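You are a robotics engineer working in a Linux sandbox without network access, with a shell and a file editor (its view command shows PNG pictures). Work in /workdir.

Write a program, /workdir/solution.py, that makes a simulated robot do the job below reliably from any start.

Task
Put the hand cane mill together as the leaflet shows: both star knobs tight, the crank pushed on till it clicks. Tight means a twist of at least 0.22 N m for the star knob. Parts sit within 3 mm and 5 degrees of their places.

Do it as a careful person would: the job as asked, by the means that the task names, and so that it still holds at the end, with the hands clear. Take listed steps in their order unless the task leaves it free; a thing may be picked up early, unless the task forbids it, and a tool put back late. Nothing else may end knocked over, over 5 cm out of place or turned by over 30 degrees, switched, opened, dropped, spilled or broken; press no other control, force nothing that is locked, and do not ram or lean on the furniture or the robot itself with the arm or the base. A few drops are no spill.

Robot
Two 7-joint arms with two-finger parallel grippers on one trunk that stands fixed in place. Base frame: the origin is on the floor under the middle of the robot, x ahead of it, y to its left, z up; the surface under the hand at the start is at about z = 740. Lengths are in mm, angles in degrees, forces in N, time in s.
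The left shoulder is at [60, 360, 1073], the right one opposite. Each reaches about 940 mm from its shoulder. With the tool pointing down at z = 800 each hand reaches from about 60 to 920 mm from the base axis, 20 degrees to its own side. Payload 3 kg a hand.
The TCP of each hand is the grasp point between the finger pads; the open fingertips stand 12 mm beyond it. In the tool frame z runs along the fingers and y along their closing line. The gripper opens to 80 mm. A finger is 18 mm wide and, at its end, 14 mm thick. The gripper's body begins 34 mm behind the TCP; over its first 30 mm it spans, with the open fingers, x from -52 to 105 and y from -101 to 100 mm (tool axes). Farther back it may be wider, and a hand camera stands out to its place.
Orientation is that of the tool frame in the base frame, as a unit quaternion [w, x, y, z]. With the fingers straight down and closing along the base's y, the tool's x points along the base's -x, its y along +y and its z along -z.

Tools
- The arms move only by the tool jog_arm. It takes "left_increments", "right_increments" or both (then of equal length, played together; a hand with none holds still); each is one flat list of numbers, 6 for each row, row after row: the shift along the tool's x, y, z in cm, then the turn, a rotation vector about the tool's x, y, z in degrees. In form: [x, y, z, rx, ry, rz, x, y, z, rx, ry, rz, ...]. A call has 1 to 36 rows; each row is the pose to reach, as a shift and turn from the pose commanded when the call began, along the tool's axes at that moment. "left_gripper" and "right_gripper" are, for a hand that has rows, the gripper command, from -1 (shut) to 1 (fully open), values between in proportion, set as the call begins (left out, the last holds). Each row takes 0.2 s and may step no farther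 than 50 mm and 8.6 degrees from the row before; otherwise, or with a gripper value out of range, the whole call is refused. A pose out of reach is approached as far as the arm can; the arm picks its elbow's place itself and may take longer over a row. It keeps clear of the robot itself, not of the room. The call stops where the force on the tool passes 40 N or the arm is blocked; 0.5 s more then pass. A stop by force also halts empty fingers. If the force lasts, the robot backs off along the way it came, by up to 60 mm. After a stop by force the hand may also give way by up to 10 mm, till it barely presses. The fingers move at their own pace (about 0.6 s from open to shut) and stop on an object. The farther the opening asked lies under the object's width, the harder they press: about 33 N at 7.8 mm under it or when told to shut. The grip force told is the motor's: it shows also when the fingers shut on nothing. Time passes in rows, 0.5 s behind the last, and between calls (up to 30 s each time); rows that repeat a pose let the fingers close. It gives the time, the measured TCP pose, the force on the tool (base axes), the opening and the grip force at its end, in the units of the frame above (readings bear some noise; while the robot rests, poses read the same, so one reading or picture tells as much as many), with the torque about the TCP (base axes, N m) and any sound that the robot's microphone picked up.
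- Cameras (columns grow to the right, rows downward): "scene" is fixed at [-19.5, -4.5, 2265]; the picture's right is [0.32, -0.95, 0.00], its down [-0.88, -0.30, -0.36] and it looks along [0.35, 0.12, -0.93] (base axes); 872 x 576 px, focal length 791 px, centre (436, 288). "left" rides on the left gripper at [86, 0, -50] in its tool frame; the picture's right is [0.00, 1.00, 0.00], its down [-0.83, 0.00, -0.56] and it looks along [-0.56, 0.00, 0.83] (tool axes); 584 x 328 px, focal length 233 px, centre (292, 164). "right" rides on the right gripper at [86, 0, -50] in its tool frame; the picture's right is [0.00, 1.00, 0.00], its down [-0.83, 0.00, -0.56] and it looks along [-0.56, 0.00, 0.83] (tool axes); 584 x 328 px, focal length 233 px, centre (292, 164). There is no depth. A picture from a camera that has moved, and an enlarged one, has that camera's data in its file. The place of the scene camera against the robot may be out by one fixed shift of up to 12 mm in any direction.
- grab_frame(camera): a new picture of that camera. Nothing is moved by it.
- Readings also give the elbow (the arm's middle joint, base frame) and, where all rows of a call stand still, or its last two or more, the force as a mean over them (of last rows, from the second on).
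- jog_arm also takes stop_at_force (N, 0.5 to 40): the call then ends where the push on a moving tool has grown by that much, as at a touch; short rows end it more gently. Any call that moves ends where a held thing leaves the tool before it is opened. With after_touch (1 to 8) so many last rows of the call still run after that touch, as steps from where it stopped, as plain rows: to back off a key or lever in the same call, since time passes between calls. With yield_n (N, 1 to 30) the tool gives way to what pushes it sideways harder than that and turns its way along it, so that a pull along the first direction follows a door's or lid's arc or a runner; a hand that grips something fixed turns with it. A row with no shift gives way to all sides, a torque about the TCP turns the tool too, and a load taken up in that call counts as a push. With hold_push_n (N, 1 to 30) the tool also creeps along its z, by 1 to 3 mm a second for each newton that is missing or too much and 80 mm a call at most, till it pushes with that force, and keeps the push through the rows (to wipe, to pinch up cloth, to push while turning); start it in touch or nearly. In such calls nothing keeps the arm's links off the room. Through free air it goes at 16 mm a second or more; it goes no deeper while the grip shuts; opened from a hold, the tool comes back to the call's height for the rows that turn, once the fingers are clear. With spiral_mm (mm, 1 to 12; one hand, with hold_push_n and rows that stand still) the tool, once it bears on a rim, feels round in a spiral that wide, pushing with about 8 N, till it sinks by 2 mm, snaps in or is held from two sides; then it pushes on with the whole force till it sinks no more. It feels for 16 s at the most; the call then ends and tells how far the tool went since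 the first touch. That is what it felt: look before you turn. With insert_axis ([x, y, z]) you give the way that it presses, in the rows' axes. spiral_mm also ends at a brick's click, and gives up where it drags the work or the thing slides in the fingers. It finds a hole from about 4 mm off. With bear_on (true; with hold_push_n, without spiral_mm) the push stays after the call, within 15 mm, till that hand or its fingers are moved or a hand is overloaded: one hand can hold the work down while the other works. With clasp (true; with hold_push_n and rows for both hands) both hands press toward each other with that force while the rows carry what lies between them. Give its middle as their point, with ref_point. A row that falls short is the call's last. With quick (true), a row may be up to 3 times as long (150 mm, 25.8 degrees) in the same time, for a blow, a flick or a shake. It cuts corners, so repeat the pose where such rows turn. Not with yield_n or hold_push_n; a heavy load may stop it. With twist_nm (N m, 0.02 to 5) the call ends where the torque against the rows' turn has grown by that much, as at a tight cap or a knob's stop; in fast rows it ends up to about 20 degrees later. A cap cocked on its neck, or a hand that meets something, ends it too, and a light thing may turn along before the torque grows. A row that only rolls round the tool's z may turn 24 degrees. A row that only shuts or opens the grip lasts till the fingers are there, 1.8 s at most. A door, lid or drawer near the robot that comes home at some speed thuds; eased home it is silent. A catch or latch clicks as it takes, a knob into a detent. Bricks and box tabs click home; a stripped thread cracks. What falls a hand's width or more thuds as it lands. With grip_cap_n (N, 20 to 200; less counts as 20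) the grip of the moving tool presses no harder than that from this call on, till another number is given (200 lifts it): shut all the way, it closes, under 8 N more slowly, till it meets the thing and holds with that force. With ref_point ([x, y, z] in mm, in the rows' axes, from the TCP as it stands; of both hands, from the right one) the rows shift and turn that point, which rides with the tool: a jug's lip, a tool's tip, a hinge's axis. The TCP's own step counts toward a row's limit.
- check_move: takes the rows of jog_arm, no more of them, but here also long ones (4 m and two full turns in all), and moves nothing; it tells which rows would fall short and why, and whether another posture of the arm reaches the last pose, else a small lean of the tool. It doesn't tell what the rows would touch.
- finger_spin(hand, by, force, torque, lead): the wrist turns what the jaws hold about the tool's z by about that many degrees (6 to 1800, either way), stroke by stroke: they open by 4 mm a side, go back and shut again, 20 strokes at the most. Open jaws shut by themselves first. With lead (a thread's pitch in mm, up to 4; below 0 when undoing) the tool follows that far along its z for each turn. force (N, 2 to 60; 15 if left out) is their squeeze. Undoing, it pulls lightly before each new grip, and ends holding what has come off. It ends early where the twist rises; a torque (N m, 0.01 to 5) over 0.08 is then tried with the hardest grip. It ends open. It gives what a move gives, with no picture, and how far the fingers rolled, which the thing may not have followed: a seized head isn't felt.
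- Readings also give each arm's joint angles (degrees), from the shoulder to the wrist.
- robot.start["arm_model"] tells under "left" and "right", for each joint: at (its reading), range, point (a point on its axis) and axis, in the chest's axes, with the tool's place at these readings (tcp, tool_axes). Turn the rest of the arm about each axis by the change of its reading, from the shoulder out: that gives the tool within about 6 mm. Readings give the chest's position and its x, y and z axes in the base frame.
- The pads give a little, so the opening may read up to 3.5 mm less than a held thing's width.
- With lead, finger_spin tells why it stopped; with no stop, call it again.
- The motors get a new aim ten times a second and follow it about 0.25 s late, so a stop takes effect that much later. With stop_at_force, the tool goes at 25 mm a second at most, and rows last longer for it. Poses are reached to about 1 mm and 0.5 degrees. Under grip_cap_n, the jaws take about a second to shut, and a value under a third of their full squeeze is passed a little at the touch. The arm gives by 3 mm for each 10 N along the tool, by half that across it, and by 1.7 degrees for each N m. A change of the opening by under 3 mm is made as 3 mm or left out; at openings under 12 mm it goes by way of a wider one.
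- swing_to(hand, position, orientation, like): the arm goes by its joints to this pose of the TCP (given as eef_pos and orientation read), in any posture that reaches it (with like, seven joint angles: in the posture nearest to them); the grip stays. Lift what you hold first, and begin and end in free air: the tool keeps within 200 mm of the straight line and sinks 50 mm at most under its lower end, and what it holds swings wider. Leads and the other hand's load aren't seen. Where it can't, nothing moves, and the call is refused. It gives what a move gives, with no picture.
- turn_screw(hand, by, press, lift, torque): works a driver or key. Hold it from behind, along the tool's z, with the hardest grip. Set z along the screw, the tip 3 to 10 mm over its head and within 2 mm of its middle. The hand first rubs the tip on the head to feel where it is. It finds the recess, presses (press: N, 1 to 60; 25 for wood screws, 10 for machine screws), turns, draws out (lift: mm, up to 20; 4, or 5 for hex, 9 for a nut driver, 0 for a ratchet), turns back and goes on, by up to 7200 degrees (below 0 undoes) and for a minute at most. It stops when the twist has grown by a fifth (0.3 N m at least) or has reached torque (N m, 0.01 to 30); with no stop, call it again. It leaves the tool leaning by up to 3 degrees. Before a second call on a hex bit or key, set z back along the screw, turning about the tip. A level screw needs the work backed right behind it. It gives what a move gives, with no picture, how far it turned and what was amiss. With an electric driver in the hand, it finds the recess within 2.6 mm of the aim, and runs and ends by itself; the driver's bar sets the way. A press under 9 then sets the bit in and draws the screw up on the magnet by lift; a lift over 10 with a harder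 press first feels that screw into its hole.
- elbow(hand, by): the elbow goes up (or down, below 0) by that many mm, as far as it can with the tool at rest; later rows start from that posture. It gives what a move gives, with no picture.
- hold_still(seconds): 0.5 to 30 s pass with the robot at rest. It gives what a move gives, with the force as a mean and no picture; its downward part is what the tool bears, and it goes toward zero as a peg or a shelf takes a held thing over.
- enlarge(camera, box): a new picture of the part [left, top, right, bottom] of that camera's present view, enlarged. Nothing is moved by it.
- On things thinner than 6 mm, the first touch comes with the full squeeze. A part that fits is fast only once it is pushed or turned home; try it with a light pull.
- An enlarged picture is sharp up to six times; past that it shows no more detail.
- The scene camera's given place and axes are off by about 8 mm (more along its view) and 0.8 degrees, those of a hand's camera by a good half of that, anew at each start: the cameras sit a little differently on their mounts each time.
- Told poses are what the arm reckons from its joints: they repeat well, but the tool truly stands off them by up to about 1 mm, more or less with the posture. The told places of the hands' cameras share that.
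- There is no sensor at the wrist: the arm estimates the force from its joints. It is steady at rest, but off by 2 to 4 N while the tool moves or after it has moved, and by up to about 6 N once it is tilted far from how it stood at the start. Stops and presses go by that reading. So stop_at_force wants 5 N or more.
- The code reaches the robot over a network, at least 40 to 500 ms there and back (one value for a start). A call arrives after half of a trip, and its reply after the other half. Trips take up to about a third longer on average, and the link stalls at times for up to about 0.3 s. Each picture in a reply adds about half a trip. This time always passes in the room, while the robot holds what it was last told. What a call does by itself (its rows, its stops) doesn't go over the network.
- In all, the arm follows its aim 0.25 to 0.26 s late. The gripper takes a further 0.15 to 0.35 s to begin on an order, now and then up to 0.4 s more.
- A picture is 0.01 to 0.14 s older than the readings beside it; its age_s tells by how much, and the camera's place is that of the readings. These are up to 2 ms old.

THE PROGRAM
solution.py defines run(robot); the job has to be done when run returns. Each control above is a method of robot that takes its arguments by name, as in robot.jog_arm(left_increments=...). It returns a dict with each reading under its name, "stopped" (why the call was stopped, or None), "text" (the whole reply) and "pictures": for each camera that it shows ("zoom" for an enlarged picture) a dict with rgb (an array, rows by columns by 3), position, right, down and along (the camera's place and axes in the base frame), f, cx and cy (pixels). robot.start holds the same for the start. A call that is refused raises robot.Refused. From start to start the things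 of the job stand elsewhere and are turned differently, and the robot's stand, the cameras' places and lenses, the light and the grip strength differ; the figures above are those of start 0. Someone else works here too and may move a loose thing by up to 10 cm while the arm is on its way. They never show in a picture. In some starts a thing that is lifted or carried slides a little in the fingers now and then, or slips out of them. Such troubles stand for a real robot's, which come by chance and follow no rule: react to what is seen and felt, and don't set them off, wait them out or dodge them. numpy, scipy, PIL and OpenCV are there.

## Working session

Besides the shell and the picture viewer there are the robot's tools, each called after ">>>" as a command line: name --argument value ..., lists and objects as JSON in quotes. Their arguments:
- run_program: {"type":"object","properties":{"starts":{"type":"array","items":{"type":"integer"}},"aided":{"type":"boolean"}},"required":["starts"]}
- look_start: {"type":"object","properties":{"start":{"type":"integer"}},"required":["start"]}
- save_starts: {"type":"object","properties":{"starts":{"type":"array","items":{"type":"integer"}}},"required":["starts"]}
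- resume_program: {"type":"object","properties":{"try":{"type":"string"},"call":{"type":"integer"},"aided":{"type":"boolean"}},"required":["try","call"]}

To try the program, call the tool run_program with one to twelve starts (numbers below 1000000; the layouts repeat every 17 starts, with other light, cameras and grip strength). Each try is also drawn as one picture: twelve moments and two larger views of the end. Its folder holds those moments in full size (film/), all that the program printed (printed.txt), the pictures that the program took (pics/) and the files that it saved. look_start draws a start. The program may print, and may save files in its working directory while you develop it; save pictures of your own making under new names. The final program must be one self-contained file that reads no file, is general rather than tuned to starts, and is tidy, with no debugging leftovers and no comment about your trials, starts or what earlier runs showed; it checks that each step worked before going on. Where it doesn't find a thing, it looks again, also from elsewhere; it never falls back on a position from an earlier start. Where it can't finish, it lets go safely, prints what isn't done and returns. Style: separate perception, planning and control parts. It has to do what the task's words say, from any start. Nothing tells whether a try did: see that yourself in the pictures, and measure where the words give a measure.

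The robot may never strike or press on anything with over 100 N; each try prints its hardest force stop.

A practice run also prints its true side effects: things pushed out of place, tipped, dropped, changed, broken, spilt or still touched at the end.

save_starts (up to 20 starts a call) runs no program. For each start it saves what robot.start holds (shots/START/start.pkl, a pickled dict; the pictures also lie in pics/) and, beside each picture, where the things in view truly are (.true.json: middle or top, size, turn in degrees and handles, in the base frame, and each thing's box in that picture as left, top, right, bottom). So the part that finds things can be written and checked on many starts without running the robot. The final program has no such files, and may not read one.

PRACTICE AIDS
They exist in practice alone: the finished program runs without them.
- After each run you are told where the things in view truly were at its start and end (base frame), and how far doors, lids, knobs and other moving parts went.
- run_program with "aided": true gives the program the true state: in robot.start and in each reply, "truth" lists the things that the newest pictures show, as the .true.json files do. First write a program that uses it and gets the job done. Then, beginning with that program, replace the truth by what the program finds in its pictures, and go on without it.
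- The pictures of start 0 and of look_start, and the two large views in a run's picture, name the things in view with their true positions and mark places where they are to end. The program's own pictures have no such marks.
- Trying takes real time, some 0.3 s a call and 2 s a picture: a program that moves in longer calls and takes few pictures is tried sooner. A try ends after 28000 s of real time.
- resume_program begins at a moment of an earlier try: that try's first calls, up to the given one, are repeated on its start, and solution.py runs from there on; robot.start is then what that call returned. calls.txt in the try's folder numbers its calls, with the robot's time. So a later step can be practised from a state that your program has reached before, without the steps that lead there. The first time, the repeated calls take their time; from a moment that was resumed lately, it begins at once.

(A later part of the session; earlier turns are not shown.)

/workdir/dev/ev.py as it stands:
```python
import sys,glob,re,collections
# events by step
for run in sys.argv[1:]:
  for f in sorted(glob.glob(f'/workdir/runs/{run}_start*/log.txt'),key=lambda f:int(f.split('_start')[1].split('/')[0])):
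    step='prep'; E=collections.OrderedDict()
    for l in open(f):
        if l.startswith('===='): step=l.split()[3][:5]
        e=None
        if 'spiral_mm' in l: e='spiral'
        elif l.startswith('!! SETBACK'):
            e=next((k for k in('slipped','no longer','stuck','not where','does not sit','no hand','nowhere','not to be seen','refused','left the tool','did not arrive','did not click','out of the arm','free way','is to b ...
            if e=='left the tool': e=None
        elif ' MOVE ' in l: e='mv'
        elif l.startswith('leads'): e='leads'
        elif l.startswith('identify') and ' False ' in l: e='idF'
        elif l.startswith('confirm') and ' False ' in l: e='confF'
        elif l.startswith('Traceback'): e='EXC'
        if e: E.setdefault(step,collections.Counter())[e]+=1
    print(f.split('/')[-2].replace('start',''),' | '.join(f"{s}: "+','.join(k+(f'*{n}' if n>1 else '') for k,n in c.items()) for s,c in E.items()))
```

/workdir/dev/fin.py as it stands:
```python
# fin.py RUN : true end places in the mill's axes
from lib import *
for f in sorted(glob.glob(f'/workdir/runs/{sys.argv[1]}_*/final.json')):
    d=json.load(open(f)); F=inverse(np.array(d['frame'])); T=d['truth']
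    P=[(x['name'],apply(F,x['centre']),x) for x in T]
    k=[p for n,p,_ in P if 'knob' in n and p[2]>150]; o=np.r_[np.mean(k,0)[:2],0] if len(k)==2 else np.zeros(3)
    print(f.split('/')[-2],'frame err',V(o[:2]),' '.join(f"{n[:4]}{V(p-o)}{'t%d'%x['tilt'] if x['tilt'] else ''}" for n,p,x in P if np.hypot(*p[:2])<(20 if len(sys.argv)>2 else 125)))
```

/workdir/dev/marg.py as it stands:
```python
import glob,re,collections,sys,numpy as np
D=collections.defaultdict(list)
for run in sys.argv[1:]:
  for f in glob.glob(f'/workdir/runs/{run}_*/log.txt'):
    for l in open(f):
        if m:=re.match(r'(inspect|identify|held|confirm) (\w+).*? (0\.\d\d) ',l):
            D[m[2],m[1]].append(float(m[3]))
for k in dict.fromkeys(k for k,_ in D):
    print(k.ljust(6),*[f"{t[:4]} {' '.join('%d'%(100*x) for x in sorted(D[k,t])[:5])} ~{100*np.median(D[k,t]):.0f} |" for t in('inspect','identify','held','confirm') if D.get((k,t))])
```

```bash
cd /workdir && cat src/35_scene.py src/60_arm.py
```

```text
def calibrate(views, frame):
    """A hand camera's error on its mount and the frame's pose, from views of the frame and the fingers."""
    correction, guess = np.eye(4), frame
    slack = np.array([4, 4, 10, 0.5, 0.5, 0.5, 10, 10, 0.5, 0.03, 0.03, 3])
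    for reach in (14, 12, 9, 7, 5, 4, 3, 2, 1.5, 1, 0.6):
        matches, levers = [], []
        for view in views:
            view.pose = view.told @ correction
            matches.append(EdgeMatch(view, FRAME.shape, frame, reach))
            levers.append(np.c_[-matches[-1].levers(view.pose), matches[-1].levers(frame)])
            if reach < 3:
                matches.append(EdgeMatch(view, *view.blockers[0], reach))
                levers.append(np.pad(-matches[-1].levers(view.pose), ((0, 0), (0, 6))))
        step = settle(matches, levers, np.r_[unscrew(correction), unscrew(inverse(guess) @ frame)], slack, reach)
        correction, frame = correction @ screw(step[:6]), frame @ screw(step[6:])
    for view in views:
        view.pose = view.told @ correction
    return correction, frame


@lru_cache(maxsize=20)
def squeezed_buffer(opening):
    squeeze = np.diag([1, min((opening + 0.8) / 22, 1), 1, 1])
    return replace(BUFFER, shape=Shape([piece.moved(squeeze) for piece in BUFFER.shape.pieces], 1.0))


def held_pose(views, thing, tool, opening, others):
    """Where a thing is in the fingers: as it was, unless it is clearly seen to have slid or turned."""
    kind = squeezed_buffer(opening) if thing.kind is BUFFER else thing.kind
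    sag = 3 if kind is PAN else 0.4
    roll = FIXED if kind.period == ROUND else 0.4
    firm, slid = [0.4, 0.3, 0.4, sag, 0.7, roll], [4, 0.3, 4, sag, 6, 7 * roll]
    clearly, found = 0.03 if kind is COVER else 0.08, []
    for slack, reach, doubt in ((firm, 3, 0), (slid, 2, clearly), (slid, 6, clearly), (slid, 12, clearly + 0.04)):
        pose = fit(views, kind.shape, thing.pose, slack, reach, others, tool)
        found.append((rated(views, kind, pose, others), doubt))
    return max(found, key=lambda entry: entry[0].score - entry[1])[0]


class Camera:
    def __init__(self, robot, name):
        self.robot = robot
        self.name = name
        self.correction = np.eye(4)
        self.clarity = 1.0
        self.cast = np.zeros(2)

    def view(self, blockers=()):
        reply = self.robot.grab_frame(camera=self.name)
        return View(reply["pictures"][self.name], self.correction, self.clarity, blockers, self.cast)

    def close_up(self, view, spot, radius):
        """An enlarged view round a spot of the present view, or that view itself if little would be gained."""
        zoom = min(view.size[1] / (2 * radius * view.scale(spot)), 4 if view.scale(spot) > 0.4 else 6)
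        if zoom < 1.4:
            return view
        half = view.size / zoom / 2
        middle = np.clip(view.project(spot), half, view.size - half)
        reply = self.robot.enlarge(camera=self.name, box=[int(edge) for edge in (*middle - half, *middle + half)])
        return View(reply["pictures"]["zoom"], self.correction, self.clarity, view.blockers, self.cast)

    def balance(self, views, frame):
        """Takes out the camera's colour cast: the table round the frame is of a slightly warm grey."""
        hues = []
        for view in views:
            near = np.linalg.norm(view.ground - frame.pose[:3, 3], axis=-1) < 260
            free = grown(view.silhouette([frame.solid, *view.blockers]), 8) == 0
            hues.append(np.stack(view.hues[:2], -1)[near & free] + view.cast)
        self.cast = np.median(np.vstack(hues), axis=0) - (0, 0.05)

    def align(self, view, frame):
        """Takes out the camera's error, given where the frame truly stands. Tells whether that worked."""
        self.balance([view], frame)
        views = [self.close_up(view, frame.middle, 190)]
        level = search(views, FRAME, frame.pose, 60, 6).pose
        pose = fit(views, FRAME.shape, level, [10, 10, 10, 1, 1, 1], 4, axes=shift(*frame.middle))
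        self.correction = inverse(view.told) @ frame.pose @ inverse(pose) @ view.pose
        return rated(views, FRAME, pose).convinces


# Kinds that look alike go together. The ones that are easiest to tell come first.
FAMILIES = [(COVER,), (BRIDGE,), (LEAFLET,), (BUFFER,), (KNOB,), (LONG_ROLLER, SHORT_ROLLER), (RACK,),
            (PINNED_BLOCK, LOW_BLOCK, TALL_BLOCK), (CRANK,), (PAN, SIEVE)]
SUPPORTS = (FRAME, PAN, SIEVE, SHORT_ROLLER, LONG_ROLLER, BRIDGE, RACK, STAND)
HARD_TO_TELL = (SHORT_ROLLER, COVER)


def in_place(pose, places):
    return any(np.less(apart(pose, place), (3, 5)).all() for place in places)


def family_of(kind):
    return next(family for family in FAMILIES if kind in family)


class Scene:
    """What is known to stand where on the table, and which sightings have turned out to be mirages."""

    def __init__(self):
        self.frame = None
        self.table = Shape([box((150, 950), 850, 2000)])
        self.things = []
        self.strangers = []
        self.mirages = []
        self.last_seen = {}

    def solids(self, without=None):
        return [thing.solid for thing in self.things if thing is not without]

    def loose(self, kind):
        return [thing for thing in self.things if thing.loose and thing.kind is kind]

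    def fitted(self, kind):
        return next(thing for thing in self.things if not thing.loose and thing.kind is kind)

    def missing(self, family):
        return [kind for kind in family for _ in range(kind.count - sum(thing.kind is kind for thing in self.things))]

    def likes(self, kind):
        """The kinds that may be taken for one, as far as any of them are still to be fitted."""
        return [like for like in family_of(kind) if self.loose(like) or self.missing([like])]

    def forget(self, thing):
        self.things = [other for other in self.things if other is not thing]
        if not thing.doubtful:
            self.last_seen[thing.kind] = thing.spot

    def note(self, thing):
        """Adds a thing seen from close by. If it is one too many, the others of its kind have to be found anew."""
        if not self.missing([thing.kind]):
            for other in self.loose(thing.kind):
                self.forget(other)
        self.things.append(thing)

    # With a camera that overlooks the table

    def find_frame(self, camera, overview):
        self.things = [replace(frame, loose=False) for frame in survey(camera, overview, [FRAME], [], self.table)]
        self.frame = next(iter(self.things), None)
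        return self.frame

    def find_missing(self, camera, overview, tumbled):
        for family in FAMILIES:
            if self.missing(family):
                known = self.things + [mirage for mirage in self.mirages if mirage.kind in family]
                found = survey(camera, overview, self.missing(family), known, self.table, tumbled)
                self.things += [replace(thing, doubtful=tumbled or thing.kind in HARD_TO_TELL) for thing in found]
        if self.missing([STAND]):
            self.things += [Thing(STAND, bridge.pose @ shift(z=-BRIDGE.level)) for bridge in self.loose(BRIDGE)]
        for thing in self.things:
            thing.loose &= thing.kind not in (LEAFLET, RACK, STAND)

    def take_stock(self, camera, overview):
        """Finds the table and those things on it that have not been seen clearly. Tells whether all have now."""
        def is_faint(thing):
            return thing.loose and thing.score < thing.kind.chance + 0.1

        bare = bare_table(overview, self.frame)
        self.table = table_top(overview, self.frame, bare)
        self.things = [thing for thing in self.things if not (is_faint(thing) and self.is_in_view(overview, thing))]
        self.find_missing(camera, overview, tumbled=False)
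        self.strangers = strangers(overview, self.table, bare, self.solids())
        return not any(map(self.missing, FAMILIES)) and not any(map(is_faint, self.things))

    def is_in_view(self, overview, thing):
        return (overview.shows(overview.project(apply(thing.pose, thing.kind.shape.corners))).all()
                and share_in_sight(overview.eye, thing, overview.blockers + self.solids(thing)) > 0.8)

    def is_gone(self, camera, overview, thing):
        shape, others = thing.kind.shape, self.solids(thing)
        if not self.is_in_view(overview, thing):
            return False
        pose = fit([overview], shape, thing.pose, standing_slack(3), 3, others, shift(*thing.middle))
        if rated([overview], thing.kind, pose, others).score > FAIR_MATCH:
            return False
        view = camera.close_up(overview, thing.middle, 2 * shape.radius)
        return search([view], thing.kind, thing.pose, 10, 20, others).score < FAIR_MATCH

    def refresh(self, camera, overview):
        """Forgets the loose things that are seen to be gone, and looks for all that are missing."""
        for thing in self.things:
            if thing.loose and self.is_gone(camera, overview, thing):
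                self.forget(thing)
        self.find_missing(camera, overview, tumbled=True)

    # With the near views of a hand camera

    def inspect(self, views, thing):
        """Measures a loose thing from close by, which also shows whether it was taken for its like."""
        others = self.solids(thing)
        seen = best(search(views, thing.kind, thing.pose, radius, span, others) for radius, span in ((0, 4), (10, 20)))
        return reconsider(views, seen, self.likes(thing.kind), others)

    def touch_up(self, views, thing):
        """Corrects a loose thing's pose if the views happen to show it clearly."""
        if views[-1].shows(views[-1].project(thing.middle), 20):
            seen = search(views, thing.kind, thing.pose, 9, 6, self.solids(thing))
            if seen.score > 1.2 * thing.kind.chance:
                thing.pose = seen.pose

    def remeasure(self, views, thing):
        """A fixed thing's pose as the arm reckons it in its present posture."""
        others = self.solids(thing)
        pose = fit(views, thing.kind.shape, thing.pose, [0.5, 0.5, 0.3, 0.03, 0.03, 0.1], 2, others)
        return pose if rated(views, thing.kind, pose, others).score > FAIR_MATCH else thing.pose

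    def confirm(self, views, thing, poses):
        """Whether the views show a thing in one of some poses; if so, that pose is noted."""
        others = self.solids(thing)
        guess = best(rated(views, thing.kind, pose, others) for pose in poses).pose
        if thing.kind in (PAN, SIEVE):
            guess = search(views, thing.kind, guess, 9, 8, others).pose
        pose = fit(views, thing.kind.shape, guess, [1.5, 1.5, 0.2, 0.2, 0.2, 2], 3, others, shift(*guess[:3, 3]))
        thing.score = rated(views, thing.kind, pose, others).score
        seen = thing.score > FAIR_MATCH and in_place(pose, poses)
        if seen:
            thing.pose = pose
        return seen

    def leads(self, views, kind, place):
        """The likeliest spots round a place for a missing thing, which may lie on another."""
        others = [thing.solid for thing in self.things
                  if thing.kind not in SUPPORTS or kind.tint in (None, thing.kind.tint)]
        ruled_out = [mirage.spot for mirage in self.mirages if mirage.kind is kind]
        return [spot for spot in blobs(views, kind, others, self.table, np.arange(8, 200, 6), 10)
                if np.linalg.norm(spot[:2] - place) < (500 if kind.tint else 220)
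                and all(np.linalg.norm(spot - other) > 10 for other in ruled_out)][:3]

    def identify(self, views, kind, spot, guesses):
        """Works out how a missing thing of a kind, or its like, lies at a spot. Tells whether one is there."""
        others, kinds = self.solids(), self.likes(kind)

        def likeliest(*groups):
            above = [thing for thing in itertools.chain(*groups) if thing.kind.shape.bottom(thing.pose) > TABLE - 4]
            return best([Thing(kind, shift(*spot)), *above])

        seen = likeliest(*(recognise(views, like, spot, like.lies, others) for like in kinds))
        askew = likeliest([search(views, seen.kind, seen.pose, 0, 0, others, free=True)],
                          (search(views, kind, guess, 5, 60, others, free=True) for guess in guesses))
        if max(seen.score, askew.score) < 1.4 * kind.chance:
            askew = likeliest([askew], recognise_askew(views, kind, spot, others))
        seen = reconsider(views, askew if askew.score > seen.score + 0.07 else seen, kinds, others)
        if seen.convinces:
            self.note(seen)
        else:
            self.mirages.append(Thing(kind, guesses[0]))
        return seen.convinces


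# =============================================================================
# Control
# =============================================================================

TOUCH = 8.0
SHUT = 0.4


class Arm:
    """One arm with its gripper and camera. It keeps track of its pose and of what it holds."""

    def __init__(self, robot, hand):
        self.robot = robot
        self.hand = hand
        self.linkage = Linkage(robot.start, hand)
        self.camera = Camera(robot, hand)
        self.reply = robot.start
        self.pose = self.measured
        self.lens = inverse(self.pose) @ View(robot.start["pictures"][hand]).told
        self.held = None
        self.within = np.eye(4)
        outward = np.sign(self.linkage.shoulder[1])
        self.rest = shift(*self.linkage.shoulder + (40, 330 * outward, 60)) @ turn(z=60 * outward) @ DOWN
        high_eye = shift(500, 120 + 180 * outward, TABLE + 700) @ turn(y=-15) @ turn(z=90) @ DOWN
        self.lookout = high_eye @ inverse(self.lens)

    def reading(self, name):
        return np.array(self.reply[f"{self.hand}_{name}"])

    @property
    def measured(self):
        pose = shift(*self.reading("eef_pos"))
        pose[:3, :3] = Rotation.from_quat(np.roll(self.reading("orientation"), -1)).as_matrix()
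        return pose

    @property
    def joints(self):
        return self.reading("joint angles")

    @property
    def opening(self):
        return round(float(self.reading("grip_width")), 1)

    @property
    def solids(self):
        return [self.linkage.solid(self.joints), (hand_shape(round(self.opening)), self.pose)]

    def call(self, control, **arguments):
        try:
            self.reply = getattr(self.robot, control)(**arguments)
        except self.robot.Refused as refusal:
            raise Setback(f"the {self.hand} arm refused a move: {refusal}") from refusal
        self.pose = self.measured
        if self.held:
            self.held.pose = self.pose @ self.within
            if self.opening <= SHUT:
                thing, self.held = self.held, None
                raise Mislaid(thing, "slipped out of the fingers")
        return self.reply["stopped"] or ""

    def heard(self, *sounds):
        return any(sound in (self.reply.get("heard") or "") for sound in sounds)

    def is_at(self, pose, distance, angle):
        return np.less(apart(self.pose, pose), (distance, angle)).all()

    def jog(self, poses, stride=40.0, opening=None, **options):
        """Takes the tool through some poses and tells why it was stopped, if it was."""
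        rows = []
        for start, end in zip([self.pose, *poses], poses):
            count = int(max(np.divide(apart(start, end), (stride, 8)))) + 1
            rows += [blend(start, end, (k + 1) / count) for k in range(count)]
        if opening is not None:
            options[f"{self.hand}_gripper"] = opening / 40 - 1
        batch = list(itertools.takewhile(lambda row: apart(self.pose, row)[1] < 170, rows[:36]))
        increments = np.array([unscrew(inverse(self.pose) @ row) for row in batch]) * [0.1, 0.1, 0.1, 1, 1, 1]
        stopped = self.call("jog_arm", **{f"{self.hand}_increments": increments.ravel().tolist()}, **options)
        if stopped or len(batch) == len(rows) or not self.is_at(batch[-1], 30, 6):
            return stopped
        return self.jog(rows[len(batch):], stride * 1.1, **options)

    def move(self, poses, stride=40.0, opening=None):
        """A move through free air."""
        stopped = self.jog(poses, stride, opening)
        if stopped or not self.is_at(poses[-1], 6, 3):
            raise Setback(f"the {self.hand} hand did not arrive: {stopped or 'out of reach'}")

    def feel(self, poses, stride=5.0, force=TOUCH):
        """A slow move that ends at a touch. Tells how far short of its end it stayed."""
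        stopped = self.jog(poses, stride, stop_at_force=force)
        short = apart(self.pose, poses[-1])[0]
        return short if stopped or short > 5 else 0.0

    def aim(self, pose, axis):
        """Brings the held part to a pose, most exactly across the axis along which it is to go on."""
        self.feel([pose @ inverse(self.within)] * 2)
        for _ in range(4):
            error = (pose - self.held.pose)[:3, 3]
            error -= axis * (error @ axis)
            if np.linalg.norm(error) < 0.45:
                return
            self.feel([shift(*error) @ self.pose])

    def slide(self, point, axis, stride, force=TOUCH):
        """Moves the held part along an axis till it is level with a point. Tells how much of the way is left."""
        self.feel([shift(*axis * self.way_left(point, axis)) @ self.pose], stride, force)
        return self.way_left(point, axis)

    def way_left(self, point, axis):
        return (point - self.held.pose[:3, 3]) @ axis

    def spiral(self, axis, radius):
        """Feels round for the opening on whose rim the held part bears."""
        self.jog([self.pose] * 3, hold_push_n=TOUCH, spiral_mm=radius, insert_axis=(axis @ self.pose[:3, :3]).tolist())

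    def swing(self, pose):
        """A move by the joints high over the table, which leaves the arm in an easy posture.
        Where the robot finds no such way, the hand first goes a part of it on an arc."""
        orientation = np.roll(Rotation.from_matrix(pose[:3, :3]).as_quat(), 1)
        for _ in range(8):
            try:
                return self.call("swing_to", hand=self.hand, position=pose[:3, 3].tolist(),
                                 orientation=orientation.tolist(), like=self.linkage.posture(pose).tolist())
            except Setback:
                self.move(self.linkage.way_across(self.joints, self.pose, pose)[:10])
                self.raise_elbow()

    def raise_elbow(self):
        if abs(self.joints[2]) > 25:
            self.call("elbow", hand=self.hand, by=300)

    def grasp(self, thing, grip):
        """Shuts the fingers and tells whether they hold something of the expected width."""
        soft = thing.kind is BUFFER
        self.jog([self.pose], opening=0, grip_cap_n=20 if soft else 200)
        if max(grip.width - grip.play - (10 if soft else 4.5), SHUT) < self.opening < grip.width + grip.play + 3:
            x, _, z = (inverse(self.pose) @ thing.pose @ grip.pose)[:3, 3]
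            self.held, self.within = thing, shift(x, 0, z) @ inverse(grip.pose)
        return self.held is not None

    def lift(self):
        self.move([shift(z=height) @ self.pose for height in (6, HOVER)], 15)

    def spin(self, twist):
        """Turns a knob down its thread. Tells why that was stopped, if it was."""
        self.held = None
        return self.call("finger_spin", hand=self.hand, by=1800, force=15, torque=twist, lead=PITCH)

    def release(self, opening):
        self.held = None
        self.jog([self.pose], opening=opening)

    def look(self, spot=None, radius=None):
        """A view of the hand's camera and, where that helps, an enlarged one round a spot."""
        view = self.camera.view()
        self.pose = view.told @ inverse(self.lens)
        if self.held:
            self.held.pose = self.pose @ self.within
        view.blockers = [(fingers_shape(self.opening), self.pose)]
        close = view if spot is None else self.camera.close_up(view, spot, radius)
        return [view] if close is view else [view, close]
```

```bash
cd /workdir && dev/py dev/ev.py 045 | cut -c1-200 | head -70; dev/py dev/fin.py 045 | cut -c1-220; python3 dev/marg.py 045 | cut -c1-200
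```

```text
045_46 juice: spiral | pulp: slipped,spiral | long: mv
045_47 pulp: mv,spiral | low: mv
045_48 juice: slipped | tall: mv | pinne: mv | star: mv
045_49 pulp: spiral | low: mv | pinne: mv | rubbe: mv | gear: mv
045_50 pulp: mv*3,no longer,does not sit,spiral | tall: mv*2,slipped*2 | pinne: refused,mv | star: confF
045_51 juice: not where | short: spiral*2,stuck | tall: mv | gear: mv
045_52 pulp: mv | low: mv | pinne: mv
045_53 low: mv | tall: mv,EXC
045_5796 pulp: mv*2,spiral | low: slipped,mv,EXC
045_8842 low: mv | tall: mv | pinne: mv | rubbe: mv | bridg: mv*2 | gear: mv
045_start46 frame err [-0.3 0.7] juic[0.0 -0.5 22.4] pulp[0.0 -0.5 32.4] tall[0.6 58.5 96.4] rubb[-0.4 58.5 147.4] tall[0.4 -58.5 96.4] pinn[0.6 58.5 136.4] shor[0.3 10.5 72.4]t90 long[-0.0 -1.5 121.4]t90 brid[1.0 -0.5 1
045_start47 frame err [0.9 -0.3] juic[-0.1 1.5 22.2] pulp[1.0 0.6 32.2] pinn[0.2 58.6 136.3] tall[-0.2 -57.6 96.2] rubb[0.2 58.6 147.3] shor[-0.7 10.5 72.3]t90 long[0.2 -2.5 121.2]t90 brid[-1.0 -0.6 161.2] gear[-0.0 92.7
045_start48 frame err [0.1 0.8] juic[-0.5 -0.4 23.4] pulp[0.5 -0.5 33.4] tall[-0.9 58.7 97.4] pinn[0.1 58.6 137.4] rubb[0.1 58.6 148.4] tall[-0.0 -57.6 97.4] shor[0.1 10.5 73.4]t90 long[-0.7 -2.5 122.4]t90 brid[0.5 -0.5 
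045_start49 frame err [0.6 0.7] juic[-0.4 -1.0 22.6] pulp[-0.4 -1.0 32.6] pinn[-0.2 58.3 136.6] rubb[-0.2 58.3 147.6] shor[-0.5 10.0 72.6]t90 long[-0.2 -3.0 121.6]t90 brid[-0.4 -1.0 161.6] gear[-0.5 92.4 81.6] star[-20.9
045_start50 frame err [1.0 -1.4] juic[-0.3 3.0 23.1] pulp[0.7 3.0 33.1] low [-0.7 -58.0 64.1] rubb[-0.7 -57.1 148.1] tall[-0.7 -58.0 97.1] pinn[-0.6 -57.1 137.1] shor[0.1 11.0 73.1]t90 long[-0.5 -1.0 122.1]t90 brid[0.6 1
045_start51 frame err [-0.1 0.3] juic[-1.0 -0.0 22.8] pulp[0.1 -1.0 32.8] low [0.7 58.2 63.8] tall[0.7 58.1 96.8] pinn[-0.3 58.1 136.8] low [0.3 -58.1 63.7] tall[0.3 -58.1 96.7] pinn[0.3 -58.1 136.7] shor[0.4 10.1 72.8]t
045_start52 frame err [0.2 -0.0] juic[-1.5 -0.5 22.4] pulp[-1.5 -0.5 32.4] tall[-0.3 -57.5 96.4] pinn[0.4 58.5 136.4] tall[0.4 58.5 96.4] rubb[-0.6 58.5 147.4] shor[0.7 10.5 72.4]t90 long[-0.5 -2.5 121.4]t90 brid[-0.5 0.
045_start53 frame err [0.0 0.0] juic[-0.7 -0.6 22.6] pulp[0.3 -0.5 32.6] low [0.3 -57.6 63.6] tall[0.3 -57.6 96.6] low [0.2 58.6 63.6] shor[-0.3 11.5 72.6]t90
045_start5796 frame err [0.0 0.0] juic[0.0 -0.8 22.7] pulp[0.0 -0.8 32.7] pinn[-117.0 1.6 15.7] low [0.4 -56.9 63.7]
045_start8842 frame err [-0.1 0.1] juic[-1.0 -1.1 22.5] pulp[-0.9 -2.1 32.5] tall[0.1 -59.1 96.5] pinn[-0.1 58.1 136.5] rubb[-0.1 58.1 147.5] shor[0.5 10.0 72.5]t90 long[0.2 -3.0 121.5]t90 brid[0.1 -1.0 161.5] gear[0.1 9
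juice  insp 45 48 49 50 51 ~51 | iden 51 53 ~52 | held 45 46 46 48 48 ~50 | conf 50 55 56 59 59 ~60 |
pulp   insp 31 50 50 51 53 ~58 | iden 49 61 ~55 | held 40 45 45 46 49 ~60 | conf 44 68 68 68 68 ~68 |
low    insp 60 61 62 62 62 ~67 | iden 64 73 ~68 | held 45 63 65 68 68 ~72 | conf 24 30 30 31 33 ~39 |
short  insp 38 38 40 43 44 ~45 | iden 36 37 39 39 40 ~41 | held 20 33 34 35 36 ~42 | conf 42 42 43 43 43 ~43 |
tall   insp 59 61 62 63 64 ~67 | iden 71 71 72 ~71 | held 68 70 71 72 72 ~74 | conf 36 36 40 40 47 ~50 |
long   insp 38 43 43 45 45 ~45 | held 37 39 43 45 46 ~49 | conf 39 40 42 42 47 ~44 |
pinned insp 56 57 57 59 60 ~63 | iden 62 ~62 | held 62 63 65 65 66 ~68 | conf 55 56 56 59 59 ~61 |
rubber insp 71 73 74 74 74 ~76 | iden 87 ~87 | held 56 59 61 62 63 ~69 | conf 53 59 59 61 62 ~68 |
bridge insp 49 53 61 62 63 ~64 | iden 76 ~76 | held 15 68 69 70 70 ~74 | conf 63 64 65 70 74 ~72 |
star   insp 45 50 56 56 56 ~61 | held 48 51 51 53 56 ~62 | conf 16 42 43 59 59 ~63 |
gear   insp 59 60 61 68 69 ~72 | iden 55 59 60 60 61 ~60 | held 64 66 66 66 69 ~70 | conf 60 61 61 63 63 ~63 |
crank  insp 49 50 51 52 52 ~52 | held 51 51 52 52 52 ~54 | conf 70 72 73 73 73 ~73 |
```

```bash
cd /workdir && cat dev/fin.py | head -40; cat dev/lg.sh; grep -n -i "pan\|sieve" runs/045_start50/log.txt | cut -c1-200 | head -70
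```

```text
# fin.py RUN : true end places in the mill's axes
from lib import *
for f in sorted(glob.glob(f'/workdir/runs/{sys.argv[1]}_*/final.json')):
    d=json.load(open(f)); F=inverse(np.array(d['frame'])); T=d['truth']
    P=[(x['name'],apply(F,x['centre']),x) for x in T]
    k=[p for n,p,_ in P if 'knob' in n and p[2]>150]; o=np.r_[np.mean(k,0)[:2],0] if len(k)==2 else np.zeros(3)
    print(f.split('/')[-2],'frame err',V(o[:2]),' '.join(f"{n[:4]}{V(p-o)}{'t%d'%x['tilt'] if x['tilt'] else ''}" for n,p,x in P if np.hypot(*p[:2])<(20 if len(sys.argv)>2 else 125)))
#!/bin/bash
# lg.sh 011_10 [FROM_PATTERN] [all]  : log without (or with) call lines
f=/workdir/runs/${1/_/_start}/log.txt
sed -n "/${2:-.}/,\$p" $f | grep -v '^  File\|^    \|^Traceback\|^<run_path\|^$' | if [ -n "$3" ]; then cat; else grep -v '^  [0-9].*\] $\|remeasure frame'; fi | sed "s/'stop_at_force'/sf/; s/'gripper'/g/; s/ jog_a//" | cut -c1-${W:-170}
22:==== STEP 0 juice pan call 58 t 60.1
23:PLAN juice pan left seat from [463 345] to [551 169 749] cost 2+0 w 2.5 lean 0
48:==== STEP 1 pulp sieve call 81 t 128.9
56:PLAN pulp sieve left MOVE from [480 512] to [360 -180 740] cost 22+8 w 4.8 lean 48
75:PLAN pulp sieve left seat from [484 510] to [553 169 761] cost 2+0 w 4.8 lean 0
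79:!! SETBACK the pulp sieve is no longer as it was
82:refresh scene new pulp sieve [451 435 750] 0.74 up [0.0 -0.0 1.0] truth-est [3.4 -2.3 -0.3] tilt 0
89:PLAN pulp sieve left seat from [453 435] to [553 169 761] cost 4+0 w 4.8 lean 1
105:!! SETBACK the pulp sieve does not sit in the fingers as it should
114:PLAN pulp sieve left seat from [454 432] to [553 169 761] cost 8+0 w 4.8 lean 1
```

```bash
cd /workdir && sed -n '1,145p' runs/045_start50/log.txt | grep -v '^  File\|^    \|^Traceback' | sed "s/'stop_at_force'/sf/; s/'gripper'/g/; s/ jog_a//; s/ q \[[^]]*\]//" | cut -c1-230
```

```text
  1 2s l n6  [573.1 277.2 1079.7] F [-0 0 0] M [-0.19 -0.06 -0.02] w 80.0 
  2 5s l swing n0  [99.5 689.9 1132.8] F [-0 1 0] M [-0.02 0.02 -0.01] w 80.0 
  3 7s r n6  [503.2 -174.4 1080.4] F [-1 -1 0] M [0.14 -0.08 0.18] w 80.0 
  4 11s r swing n0  [99.6 -689.7 1133.1] F [-0 2 -2] M [-0.11 0.03 0.00] w 80.0 
  7 16s l swing n0  [557.5 213.8 1080.1] F [-0 0 -2] M [-0.17 -0.02 -0.07] w 80.0 
  8 18s l n8 {g: 0.75} [557.2 214.2 964.9] F [0 0 -0] M [0.10 -0.02 0.00] w 70.0 
  10 23s l n15 {g: 0.0} [524.3 194.8 964.9] F [2 -1 -0] M [0.17 0.11 -0.03] w 40.0 
  12 27s l n15 {g: -0.6} [537.5 158.7 965.1] F [0 1 -1] M [-0.11 0.14 -0.03] w 16.0 
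calib [-1.58 -0.10 -1.00 -0.02 -0.07 -0.24] frame [552.38 167.93 739.64 0.00 0.00 2.81] score 0.61 <1>
  14 31s l n8  [537.9 158.9 1079.6] F [-1 1 0] M [-0.14 -0.06 -0.11] w 16.0 
  15 34s l swing n0  [99.5 689.3 1132.6] F [-1 0 1] M [0.10 -0.16 0.03] w 16.0 
  16 39s r swing n0  [424.5 65.1 1079.7] F [0 0 -0] M [-0.07 0.06 0.01] w 80.0 
  17 42s r n10 {g: 0.75} [526.8 183.8 964.9] F [-1 1 -0] M [-0.02 -0.05 -0.03] w 70.0 
  19 46s r n15 {g: 0.0} [532.2 146.7 964.9] F [1 2 -0] M [-0.13 0.31 0.02] w 40.0 
  21 51s r n15 {g: -0.6} [570.2 143.7 964.6] F [-1 -0 -1] M [0.09 -0.09 0.10] w 16.0 
  22 52s r elbow n0 {'by': 300} [570.1 144.1 965.0] F [-1 0 -1] M [0.03 0.00 0.01] w 16.0 
calib [4.48 -4.70 4.40 -0.27 0.05 0.28] frame [551.40 169.31 738.93 -0.00 0.01 3.17] score 0.59 <2>
  24 56s r n10  [457.9 33.7 1080.3] F [-1 1 0] M [-0.10 -0.05 0.02] w 16.0 
  25 60s r swing n0  [99.8 -689.9 1133.1] F [1 1 -0] M [-0.03 0.05 0.12] w 16.0 
align True [6.05 -1.89 -15.66 -0.10 0.44 -0.27]
stock scene <3> fram42 gear62 brid75 leaf43 rubb76 rubb78 star69 star81 shor52 long44 roll56 tall75 tall62 pinn72 low 73 low 68 pinn73 cran60 pulp69 juic59 brid0 strangers [('[960 -355]', 154), ('[885 688]', 170)]
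==== STEP 0 juice pan call 58 t 60.1
PLAN juice pan left seat from [463 345] to [551 169 749] cost 2+0 w 2.5 lean 0
  60 90s l swing n0  [515.2 331.7 1080.3] F [-0 -0 -1] M [-0.05 0.06 -0.08] w 16.0 
  61 93s l n11 {g: -0.6} [516.3 332.4 831.5] F [1 0 -1] M [0.01 0.12 0.06] w 16.0 
inspect juice   0.48 [-0.8 5.1 -0.0 0.0 0.0 1.8] truth-est [-2.1 -0.3 0.3] tilt 0 <4>
  63 98s l n15 {sf: 8.0} [521.3 333.9 766.8] F [1 -0 0] M [-0.18 -0.01 0.12] w 16.0 
  64 99s l n1 {'grip_cap_n': 200, g: -1.0} [521.3 334.0 766.8] F [1 -0 0] M [-0.22 -0.01 0.10] w 2.4 
  65 100s l n5  [521.2 334.0 831.2] F [0 1 -1] M [-0.08 -0.09 -0.01] w 2.4 
  66 104s l n14  [605.9 173.2 968.3] F [-0 0 -0] M [0.07 -0.07 0.00] w 2.4 
held juice  0.53 [-0.3 0.1 -0.2 -0.6 0.7 -0.3] truth-est [-0.4 -1.4 0.3] tilt 0 <5>
remeasure frame True [0.8 -1.4 0.1 0.0 0.0 -0.0]
  68 106s l n2 {sf: 8.0} [606.0 171.6 967.6] F [0 -1 0] M [0.14 -0.03 -0.01] w 2.4 
  69 114s l n36 {sf: 8.0} [605.7 172.0 789.1] F [-0 -0 -1] M [0.05 -0.10 0.01] w 2.6 
held juice  0.49 [-0.1 0.1 -0.1 -0.5 0.1 -0.0] truth-est [-0.3 -1.6 0.1] tilt 1 <6>
remeasure frame True [0.9 -0.8 -0.0 0.0 0.0 -0.0]
  71 115s l n2 {sf: 8.0} [606.0 172.0 789.0] F [0 0 -1] M [-0.01 -0.05 -0.02] w 2.6 
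  72 117s l n6 {sf: 8.0} [606.4 171.8 777.1] F [-1 -1 2] M [0.28 -0.10 0.12] w 2.6 
held juice  0.52 [0.0 -0.0 -0.0 -0.1 0.1 -0.0] truth-est [0.5 -1.3 0.7] tilt 1 <7>
remeasure frame True [0.7 -0.7 0.0 0.0 0.0 -0.1]
  74 121s l n12 {sf: 12} [604.7 171.1 776.6] F [-0 3 2] M [-0.24 -0.07 0.19] w 2.6 
  75 122s l n2 {sf: 8.0} [605.8 171.7 776.7] F [-2 0 4] M [-0.19 -0.09 0.18] w 2.6 
  76 123s l n1 {sf: 8.0} [605.9 171.8 776.6] F [-1 -0 3] M [0.19 -0.10 0.16] w 2.6 
  77 124s l n2 {sf: 8.0} [605.9 172.0 776.6] F [-2 -0 8] M [-0.19 -0.09 0.16] w 2.6 
  78 125s l n1 {g: -0.68} [606.0 172.2 776.5] F [-0 1 0] M [0.05 0.02 0.14] w 12.6 
  79 129s l n14  [609.9 176.2 961.8] F [0 0 -1] M [0.00 -0.02 -0.14] w 12.6 
confirm juice  True 0.55 vis 0.69 [-0.2 -2.0 0.0 0.1 -0.0 -0.7] truth-est [-1.4 -2.2 1.3] tilt 0 <8>
==== STEP 1 pulp sieve call 81 t 128.9
PLAN short roller left MOVE from [613 467] to [425 -158 763] cost 2+2 w 43.6 lean 0
  83 136s l n18 {g: 1.0} [616.5 482.7 885.8] F [1 2 -1] M [-0.14 0.06 0.06] w 79.6 
  85 142s l n24 {g: 1.0} [603.9 470.4 885.8] F [0 2 1] M [-0.32 -0.03 0.00] w 79.6 
  86 143s l n4 {g: 1.0} [602.1 470.8 886.2] F [1 -1 1] M [0.04 0.01 0.00] w 79.6 
  87 144s l elbow n0 {'by': 300} [602.1 470.8 886.2] F [0 -1 1] M [0.04 0.02 0.01] w 79.6 
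  89 149s l n16 {g: 1.0} [603.3 484.3 885.1] F [2 -0 0] M [0.06 0.07 0.04] w 79.6 
identify short  [589 550 776] True short  0.39 [614 474 776] up [0.00 -0.00 1.00] truth-est [-0.6 1.2 0.2] tilt 90 <9>
PLAN pulp sieve left MOVE from [480 512] to [360 -180 740] cost 22+8 w 4.8 lean 48
  92 162s l n36 {g: -0.53} [479.7 515.4 862.1] F [1 1 -1] M [-0.02 0.13 0.02] w 19.4 
  93 163s l n3 {g: -0.53} [479.5 515.8 821.9] F [2 2 -0] M [-0.05 0.35 -0.10] w 19.4 
  94 164s l elbow n0 {'by': 300} [479.4 515.5 821.9] F [0 2 -1] M [-0.11 0.21 0.01] w 19.4 
inspect pulp s  0.58 [-3.0 -3.1 -0.0 -0.0 -0.0 -0.2] truth-est [-0.1 0.2 -0.3] tilt 0 <10>
touch_up short  [0.8 -0.9 -0.0 0.0 -0.0 0.0]
PLAN short roller left MOVE from [617 464] to [425 -158 763] cost 2+2 w 43.6 lean 0
  99 173s l n28 {g: 0.45} [603.2 480.2 991.4] F [0 0 -1] M [-0.14 0.00 -0.06] w 58.4 
  100 177s l n14 {g: 0.45} [614.1 474.1 845.8] F [1 -1 -1] M [0.06 0.14 0.02] w 58.4 
inspect short   0.45 [-1.1 1.4 0.0 0.0 -0.0 0.0] truth-est [-0.1 0.8 0.2] tilt 90 <11>
  102 181s l n15 {sf: 8.0} [612.6 476.1 781.4] F [1 -1 -1] M [0.07 -0.04 0.03] w 58.4 
  103 183s l n1 {'grip_cap_n': 200, g: -1.0} [612.6 476.5 781.3] F [-0 -0 -2] M [0.10 -0.09 -0.02] w 42.0 
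  104 185s l n5  [612.1 476.6 846.0] F [1 0 -7] M [-0.14 0.00 -0.13] w 42.0 
  105 193s l n36  [417.3 -147.5 825.0] F [0 0 -5] M [-0.08 -0.05 0.08] w 42.0 
  106 194s l n1  [419.7 -148.0 813.9] F [0 0 -6] M [-0.18 0.05 -0.08] w 42.0 
held short  0.42 [-0.2 0.2 0.5 0.1 -0.8 -0.2] truth-est [-0.7 0.7 -1.7] tilt 92 <12>
  108 198s l n16 {sf: 8.0} [419.5 -149.1 770.3] F [2 0 -3] M [-0.26 -0.13 0.10] w 42.0 
  109 200s l n1 {g: 0.45} [419.5 -149.1 770.3] F [1 -1 -1] M [0.08 -0.05 0.07] w 58.0 
  110 202s l n4  [418.1 -148.1 832.4] F [1 2 0] M [-0.33 0.05 -0.05] w 58.0 
PLAN pulp sieve left seat from [484 510] to [553 169 761] cost 2+0 w 4.8 lean 0
  112 210s l n36 {g: -0.53} [485.2 515.6 898.1] F [1 0 -1] M [-0.02 0.06 0.05] w 19.0 
  113 212s l n6 {g: -0.53} [483.0 516.1 822.4] F [-1 -0 -1] M [-0.07 -0.15 0.15] w 19.0 
inspect pulp s  0.31 [9.1 -6.8 -0.0 0.0 0.0 0.3] truth-est [-22.6 -57.4 -0.3] tilt 0 <13>
!! SETBACK the pulp sieve is no longer as it was
  116 216s l n12  [482.0 515.7 1080.8] F [2 0 -0] M [-0.04 0.16 0.00] w 19.0 
  117 219s l swing n0  [99.4 689.2 1133.1] F [0 1 -1] M [-0.11 -0.06 -0.06] w 19.0 
refresh scene new pulp sieve [451 435 750] 0.74 up [0.0 -0.0 1.0] truth-est [3.4 -2.3 -0.3] tilt 0
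  130 233s r swing n0  [300.8 145.0 1080.1] F [-0 0 -0] M [0.12 -0.06 0.07] w 16.0 
  131 238s r n18 {g: 1.0} [421.8 393.7 848.4] F [-1 1 -2] M [-0.07 -0.11 -0.07] w 80.0 
  134 243s r n20 {g: 1.0} [430.9 384.2 847.0] F [-2 0 -0] M [-0.11 -0.23 -0.11] w 80.0 
  137 249s r n21 {g: 1.0} [439.1 393.5 852.5] F [-1 1 -2] M [-0.07 -0.20 0.02] w 80.0 
  138 251s r elbow n0 {'by': 300} [438.6 393.9 852.7] F [-1 0 -2] M [0.02 -0.19 -0.07] w 80.0 
identify pulp s [451 435 742] True pulp s 0.61 [453 435 748] up [-0.01 -0.01 1.00] truth-est [0.8 -1.8 2.0] tilt 0 <14>
PLAN pulp sieve left seat from [453 435] to [553 169 761] cost 4+0 w 4.8 lean 1
  141 256s r n16  [312.1 139.6 1080.9] F [-1 1 -2] M [-0.06 -0.04 0.12] w 80.0 
  142 261s r swing n0  [99.7 -690.5 1133.3] F [0 1 0] M [-0.01 0.04 -0.02] w 80.0 
  143 264s l swing n0  [452.6 438.0 1080.2] F [2 1 -0] M [-0.17 0.22 -0.06] w 19.0 
  144 267s l n12 {g: -0.53} [451.6 439.0 819.8] F [-0 1 -1] M [-0.23 -0.25 -0.05] w 19.0 
inspect pulp s  0.59 [3.0 0.2 0.0 0.0 0.0 -1.0] truth-est [-0.3 1.0 2.0] tilt 0 <15>
  147 272s l n15 {sf: 8.0} [453.7 436.0 755.8] F [2 -1 0] M [0.09 0.16 0.03] w 19.0 
  148 273s l n1 {'grip_cap_n': 200, g: -1.0} [453.6 436.0 755.7] F [1 -2 2] M [0.02 0.14 0.03] w 5.6 
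  149 275s l n5  [453.2 436.1 819.8] F [1 0 -3] M [-0.03 0.13 -0.14] w 5.6 
  150 279s l n16  [553.1 172.4 968.8] F [1 -0 0] M [0.00 0.06 0.07] w 5.6 
held pulp s 0.66 [0.2 -0.1 -0.3 -0.1 -0.3 0.1] truth-est [-0.2 1.2 2.7] tilt 1 <16>
remeasure juice  True [0.5 -0.1 -0.1 0.0 -0.0 0.0]
  152 280s l n2 {sf: 8.0} [554.5 173.6 968.6] F [1 -0 0] M [0.04 0.01 0.11] w 5.6 
  153 281s l n1 {sf: 8.0} [553.3 173.5 968.3] F [2 -1 1] M [0.11 0.08 0.12] w 5.6 
  154 289s l n35 {sf: 8.0} [552.6 174.2 796.3] F [-1 2 -0] M [-0.20 -0.22 0.01] w 5.6 
held pulp s 0.50 [-0.3 0.1 -1.5 0.0 3.5 0.8] truth-est [-0.5 1.5 1.1] tilt 1 <17>
!! SETBACK the pulp sieve does not sit in the fingers as it should
  156 297s l n36 {sf: 25} [553.3 171.5 968.9] F [-0 -1 -2] M [0.03 -0.01 -0.04] w 5.6 
  157 303s l n25  [453.6 436.3 799.8] F [1 -0 -1] M [0.03 0.16 -0.10] w 5.6 
held pulp s 0.64 [0.5 0.1 0.7 -0.3 -2.1 0.1] truth-est [-0.2 1.1 1.5] tilt 0 <18>
  159 308s l n17 {sf: 8.0} [453.5 435.5 756.0] F [-1 0 1] M [-0.01 -0.22 0.05] w 5.6 ## {'stopped': "stopped in row 17 (left hand): TOUCH"}
  160 309s l n1 {g: -0.53} [453.4 435.6 756.0] F [-1 0 1] M [-0.05 -0.23 0.06] w 18.4 
  161 310s l n4  [453.2 435.6 819.8] F [1 -0 2] M [0.23 -0.03 0.03] w 18.4 
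  162 314s l n12  [453.6 435.7 1079.9] F [-0 0 -2] M [0.03 -0.11 -0.05] w 18.4 
  163 316s l swing n0  [99.3 690.1 1133.0] F [0 -1 -0] M [0.18 -0.13 -0.01] w 18.4 
PLAN pulp sieve left seat from [454 432] to [553 169 761] cost 8+0 w 4.8 lean 1
  165 320s l swing n0  [453.9 436.1 1079.7] F [0 2 -1] M [-0.15 0.09 -0.01] w 18.4 
  166 323s l n12 {g: -0.53} [452.5 436.5 820.4] F [0 0 -2] M [-0.04 -0.10 0.19] w 18.4 
inspect pulp s  0.58 [0.6 -0.0 0.0 -0.0 -0.0 0.4] truth-est [-0.4 1.5 2.0] tilt 0 <19>
  169 328s l n14 {sf: 8.0} [454.5 436.0 755.7] F [0 -0 -1] M [0.06 -0.06 0.05] w 18.4 
  170 329s l n1 {'grip_cap_n': 200, g: -1.0} [454.5 435.9 755.8] F [0 -0 0] M [0.01 -0.07 0.07] w 6.0 
  171 331s l n5  [454.2 436.1 820.3] F [1 1 -0] M [-0.12 0.18 -0.08] w 6.0 
  172 335s l n16  [553.8 173.8 969.7] F [0 0 -0] M [-0.12 0.08 0.04] w 6.0 
held pulp s 0.64 [0.1 -0.4 -0.5 0.2 -0.2 0.1] truth-est [0.4 2.3 2.6] tilt 1 <20>
remeasure juice  True [0.3 -0.1 -0.1 0.0 -0.0 -0.0]
  174 336s l n2 {sf: 8.0} [554.0 174.1 967.5] F [1 -0 -1] M [-0.06 0.06 0.07] w 6.0 
  175 337s l n1 {sf: 8.0} [553.6 173.0 967.6] F [1 -0 -2] M [-0.07 0.08 0.08] w 6.0 
  176 338s l n1 {sf: 8.0} [555.0 174.2 967.5] F [-0 0 -3] M [-0.04 -0.04 0.04] w 6.0 
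  177 339s l n1 {sf: 8.0} [553.3 173.2 967.5] F [-0 2 -2] M [-0.12 0.02 0.09] w 6.0 
  178 340s l n1 {sf: 8.0} [554.5 174.4 967.5] F [-0 1 -2] M [0.02 0.01 0.10] w 6.0 
  179 348s l n35 {sf: 8.0} [553.6 174.1 797.0] F [1 0 -1] M [0.02 -0.05 0.16] w 6.0 
held pulp s 0.58 [-0.1 -0.2 -0.1 0.0 -0.2 -0.1] truth-est [-0.1 1.9 2.2] tilt 0 <21>
remeasure juice  False [0.0 0.0 0.0 0.0 -0.0 -0.0]
  181 349s l n2 {sf: 8.0} [553.8 173.1 796.7] F [1 0 -1] M [-0.08 0.00 0.09] w 6.0 
  182 351s l n8 {sf: 8.0} [554.6 172.8 789.3] F [-0 -1 2] M [0.10 -0.12 -0.06] w 6.0 ## {'stopped': "stopped in row 6 (left hand): TOUCH"}
  183 358s l n3 {'hold_push_n': 8.0, 'spiral_mm': 3, 'insert_axis': [-0.0052751643160750174, -0.0016207144976077773, 0.9999847728470452]} [553.2 172.1 777.0] F [1 0 -1] M [0.03 0.21 -0.04] w 6.0 ## {'stopped': 'stopped in row 3 (l
  184 359s l n1 {sf: 8.0} [553.2 172.1 777.1] F [1 0 -1] M [0.03 0.22 -0.03] w 6.0 
held pulp s 0.51 [-0.0 -0.1 -0.1 -0.0 0.0 -0.0] truth-est [0.3 2.2 3.0] tilt 0 <22>
remeasure frame True [0.3 -0.1 -0.1 -0.0 -0.0 -0.0]
  186 362s l n12 {sf: 12} [550.6 172.1 779.6] F [-0 1 -2] M [-0.10 0.11 -0.09] w 6.0 
  187 364s l n2 {sf: 8.0} [552.6 173.2 779.6] F [-1 0 -3] M [0.01 -0.07 -0.04] w 6.0 
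  188 364s l n1 {sf: 8.0} [552.6 173.2 779.7] F [-1 -0 -3] M [0.01 -0.07 -0.04] w 6.0 
  189 365s l n1 {sf: 8.0} [551.9 174.5 779.7] F [-1 0 -1] M [-0.02 -0.09 -0.03] w 6.0 
  190 366s l n1 {sf: 8.0} [551.9 172.8 779.6] F [-1 0 -1] M [0.04 -0.07 -0.09] w 6.0 
  191 367s l n1 {sf: 8.0} [551.9 172.9 779.6] F [-1 -0 -1] M [0.06 -0.08 -0.08] w 6.0 
  192 368s l n1 {sf: 8.0} [552.9 173.0 778.3] F [1 0 -1] M [0.04 0.13 -0.02] w 6.0 
  193 370s l n1 {g: -0.68} [552.9 173.0 778.3] F [1 0 -0] M [0.03 0.13 -0.02] w 13.0 
```

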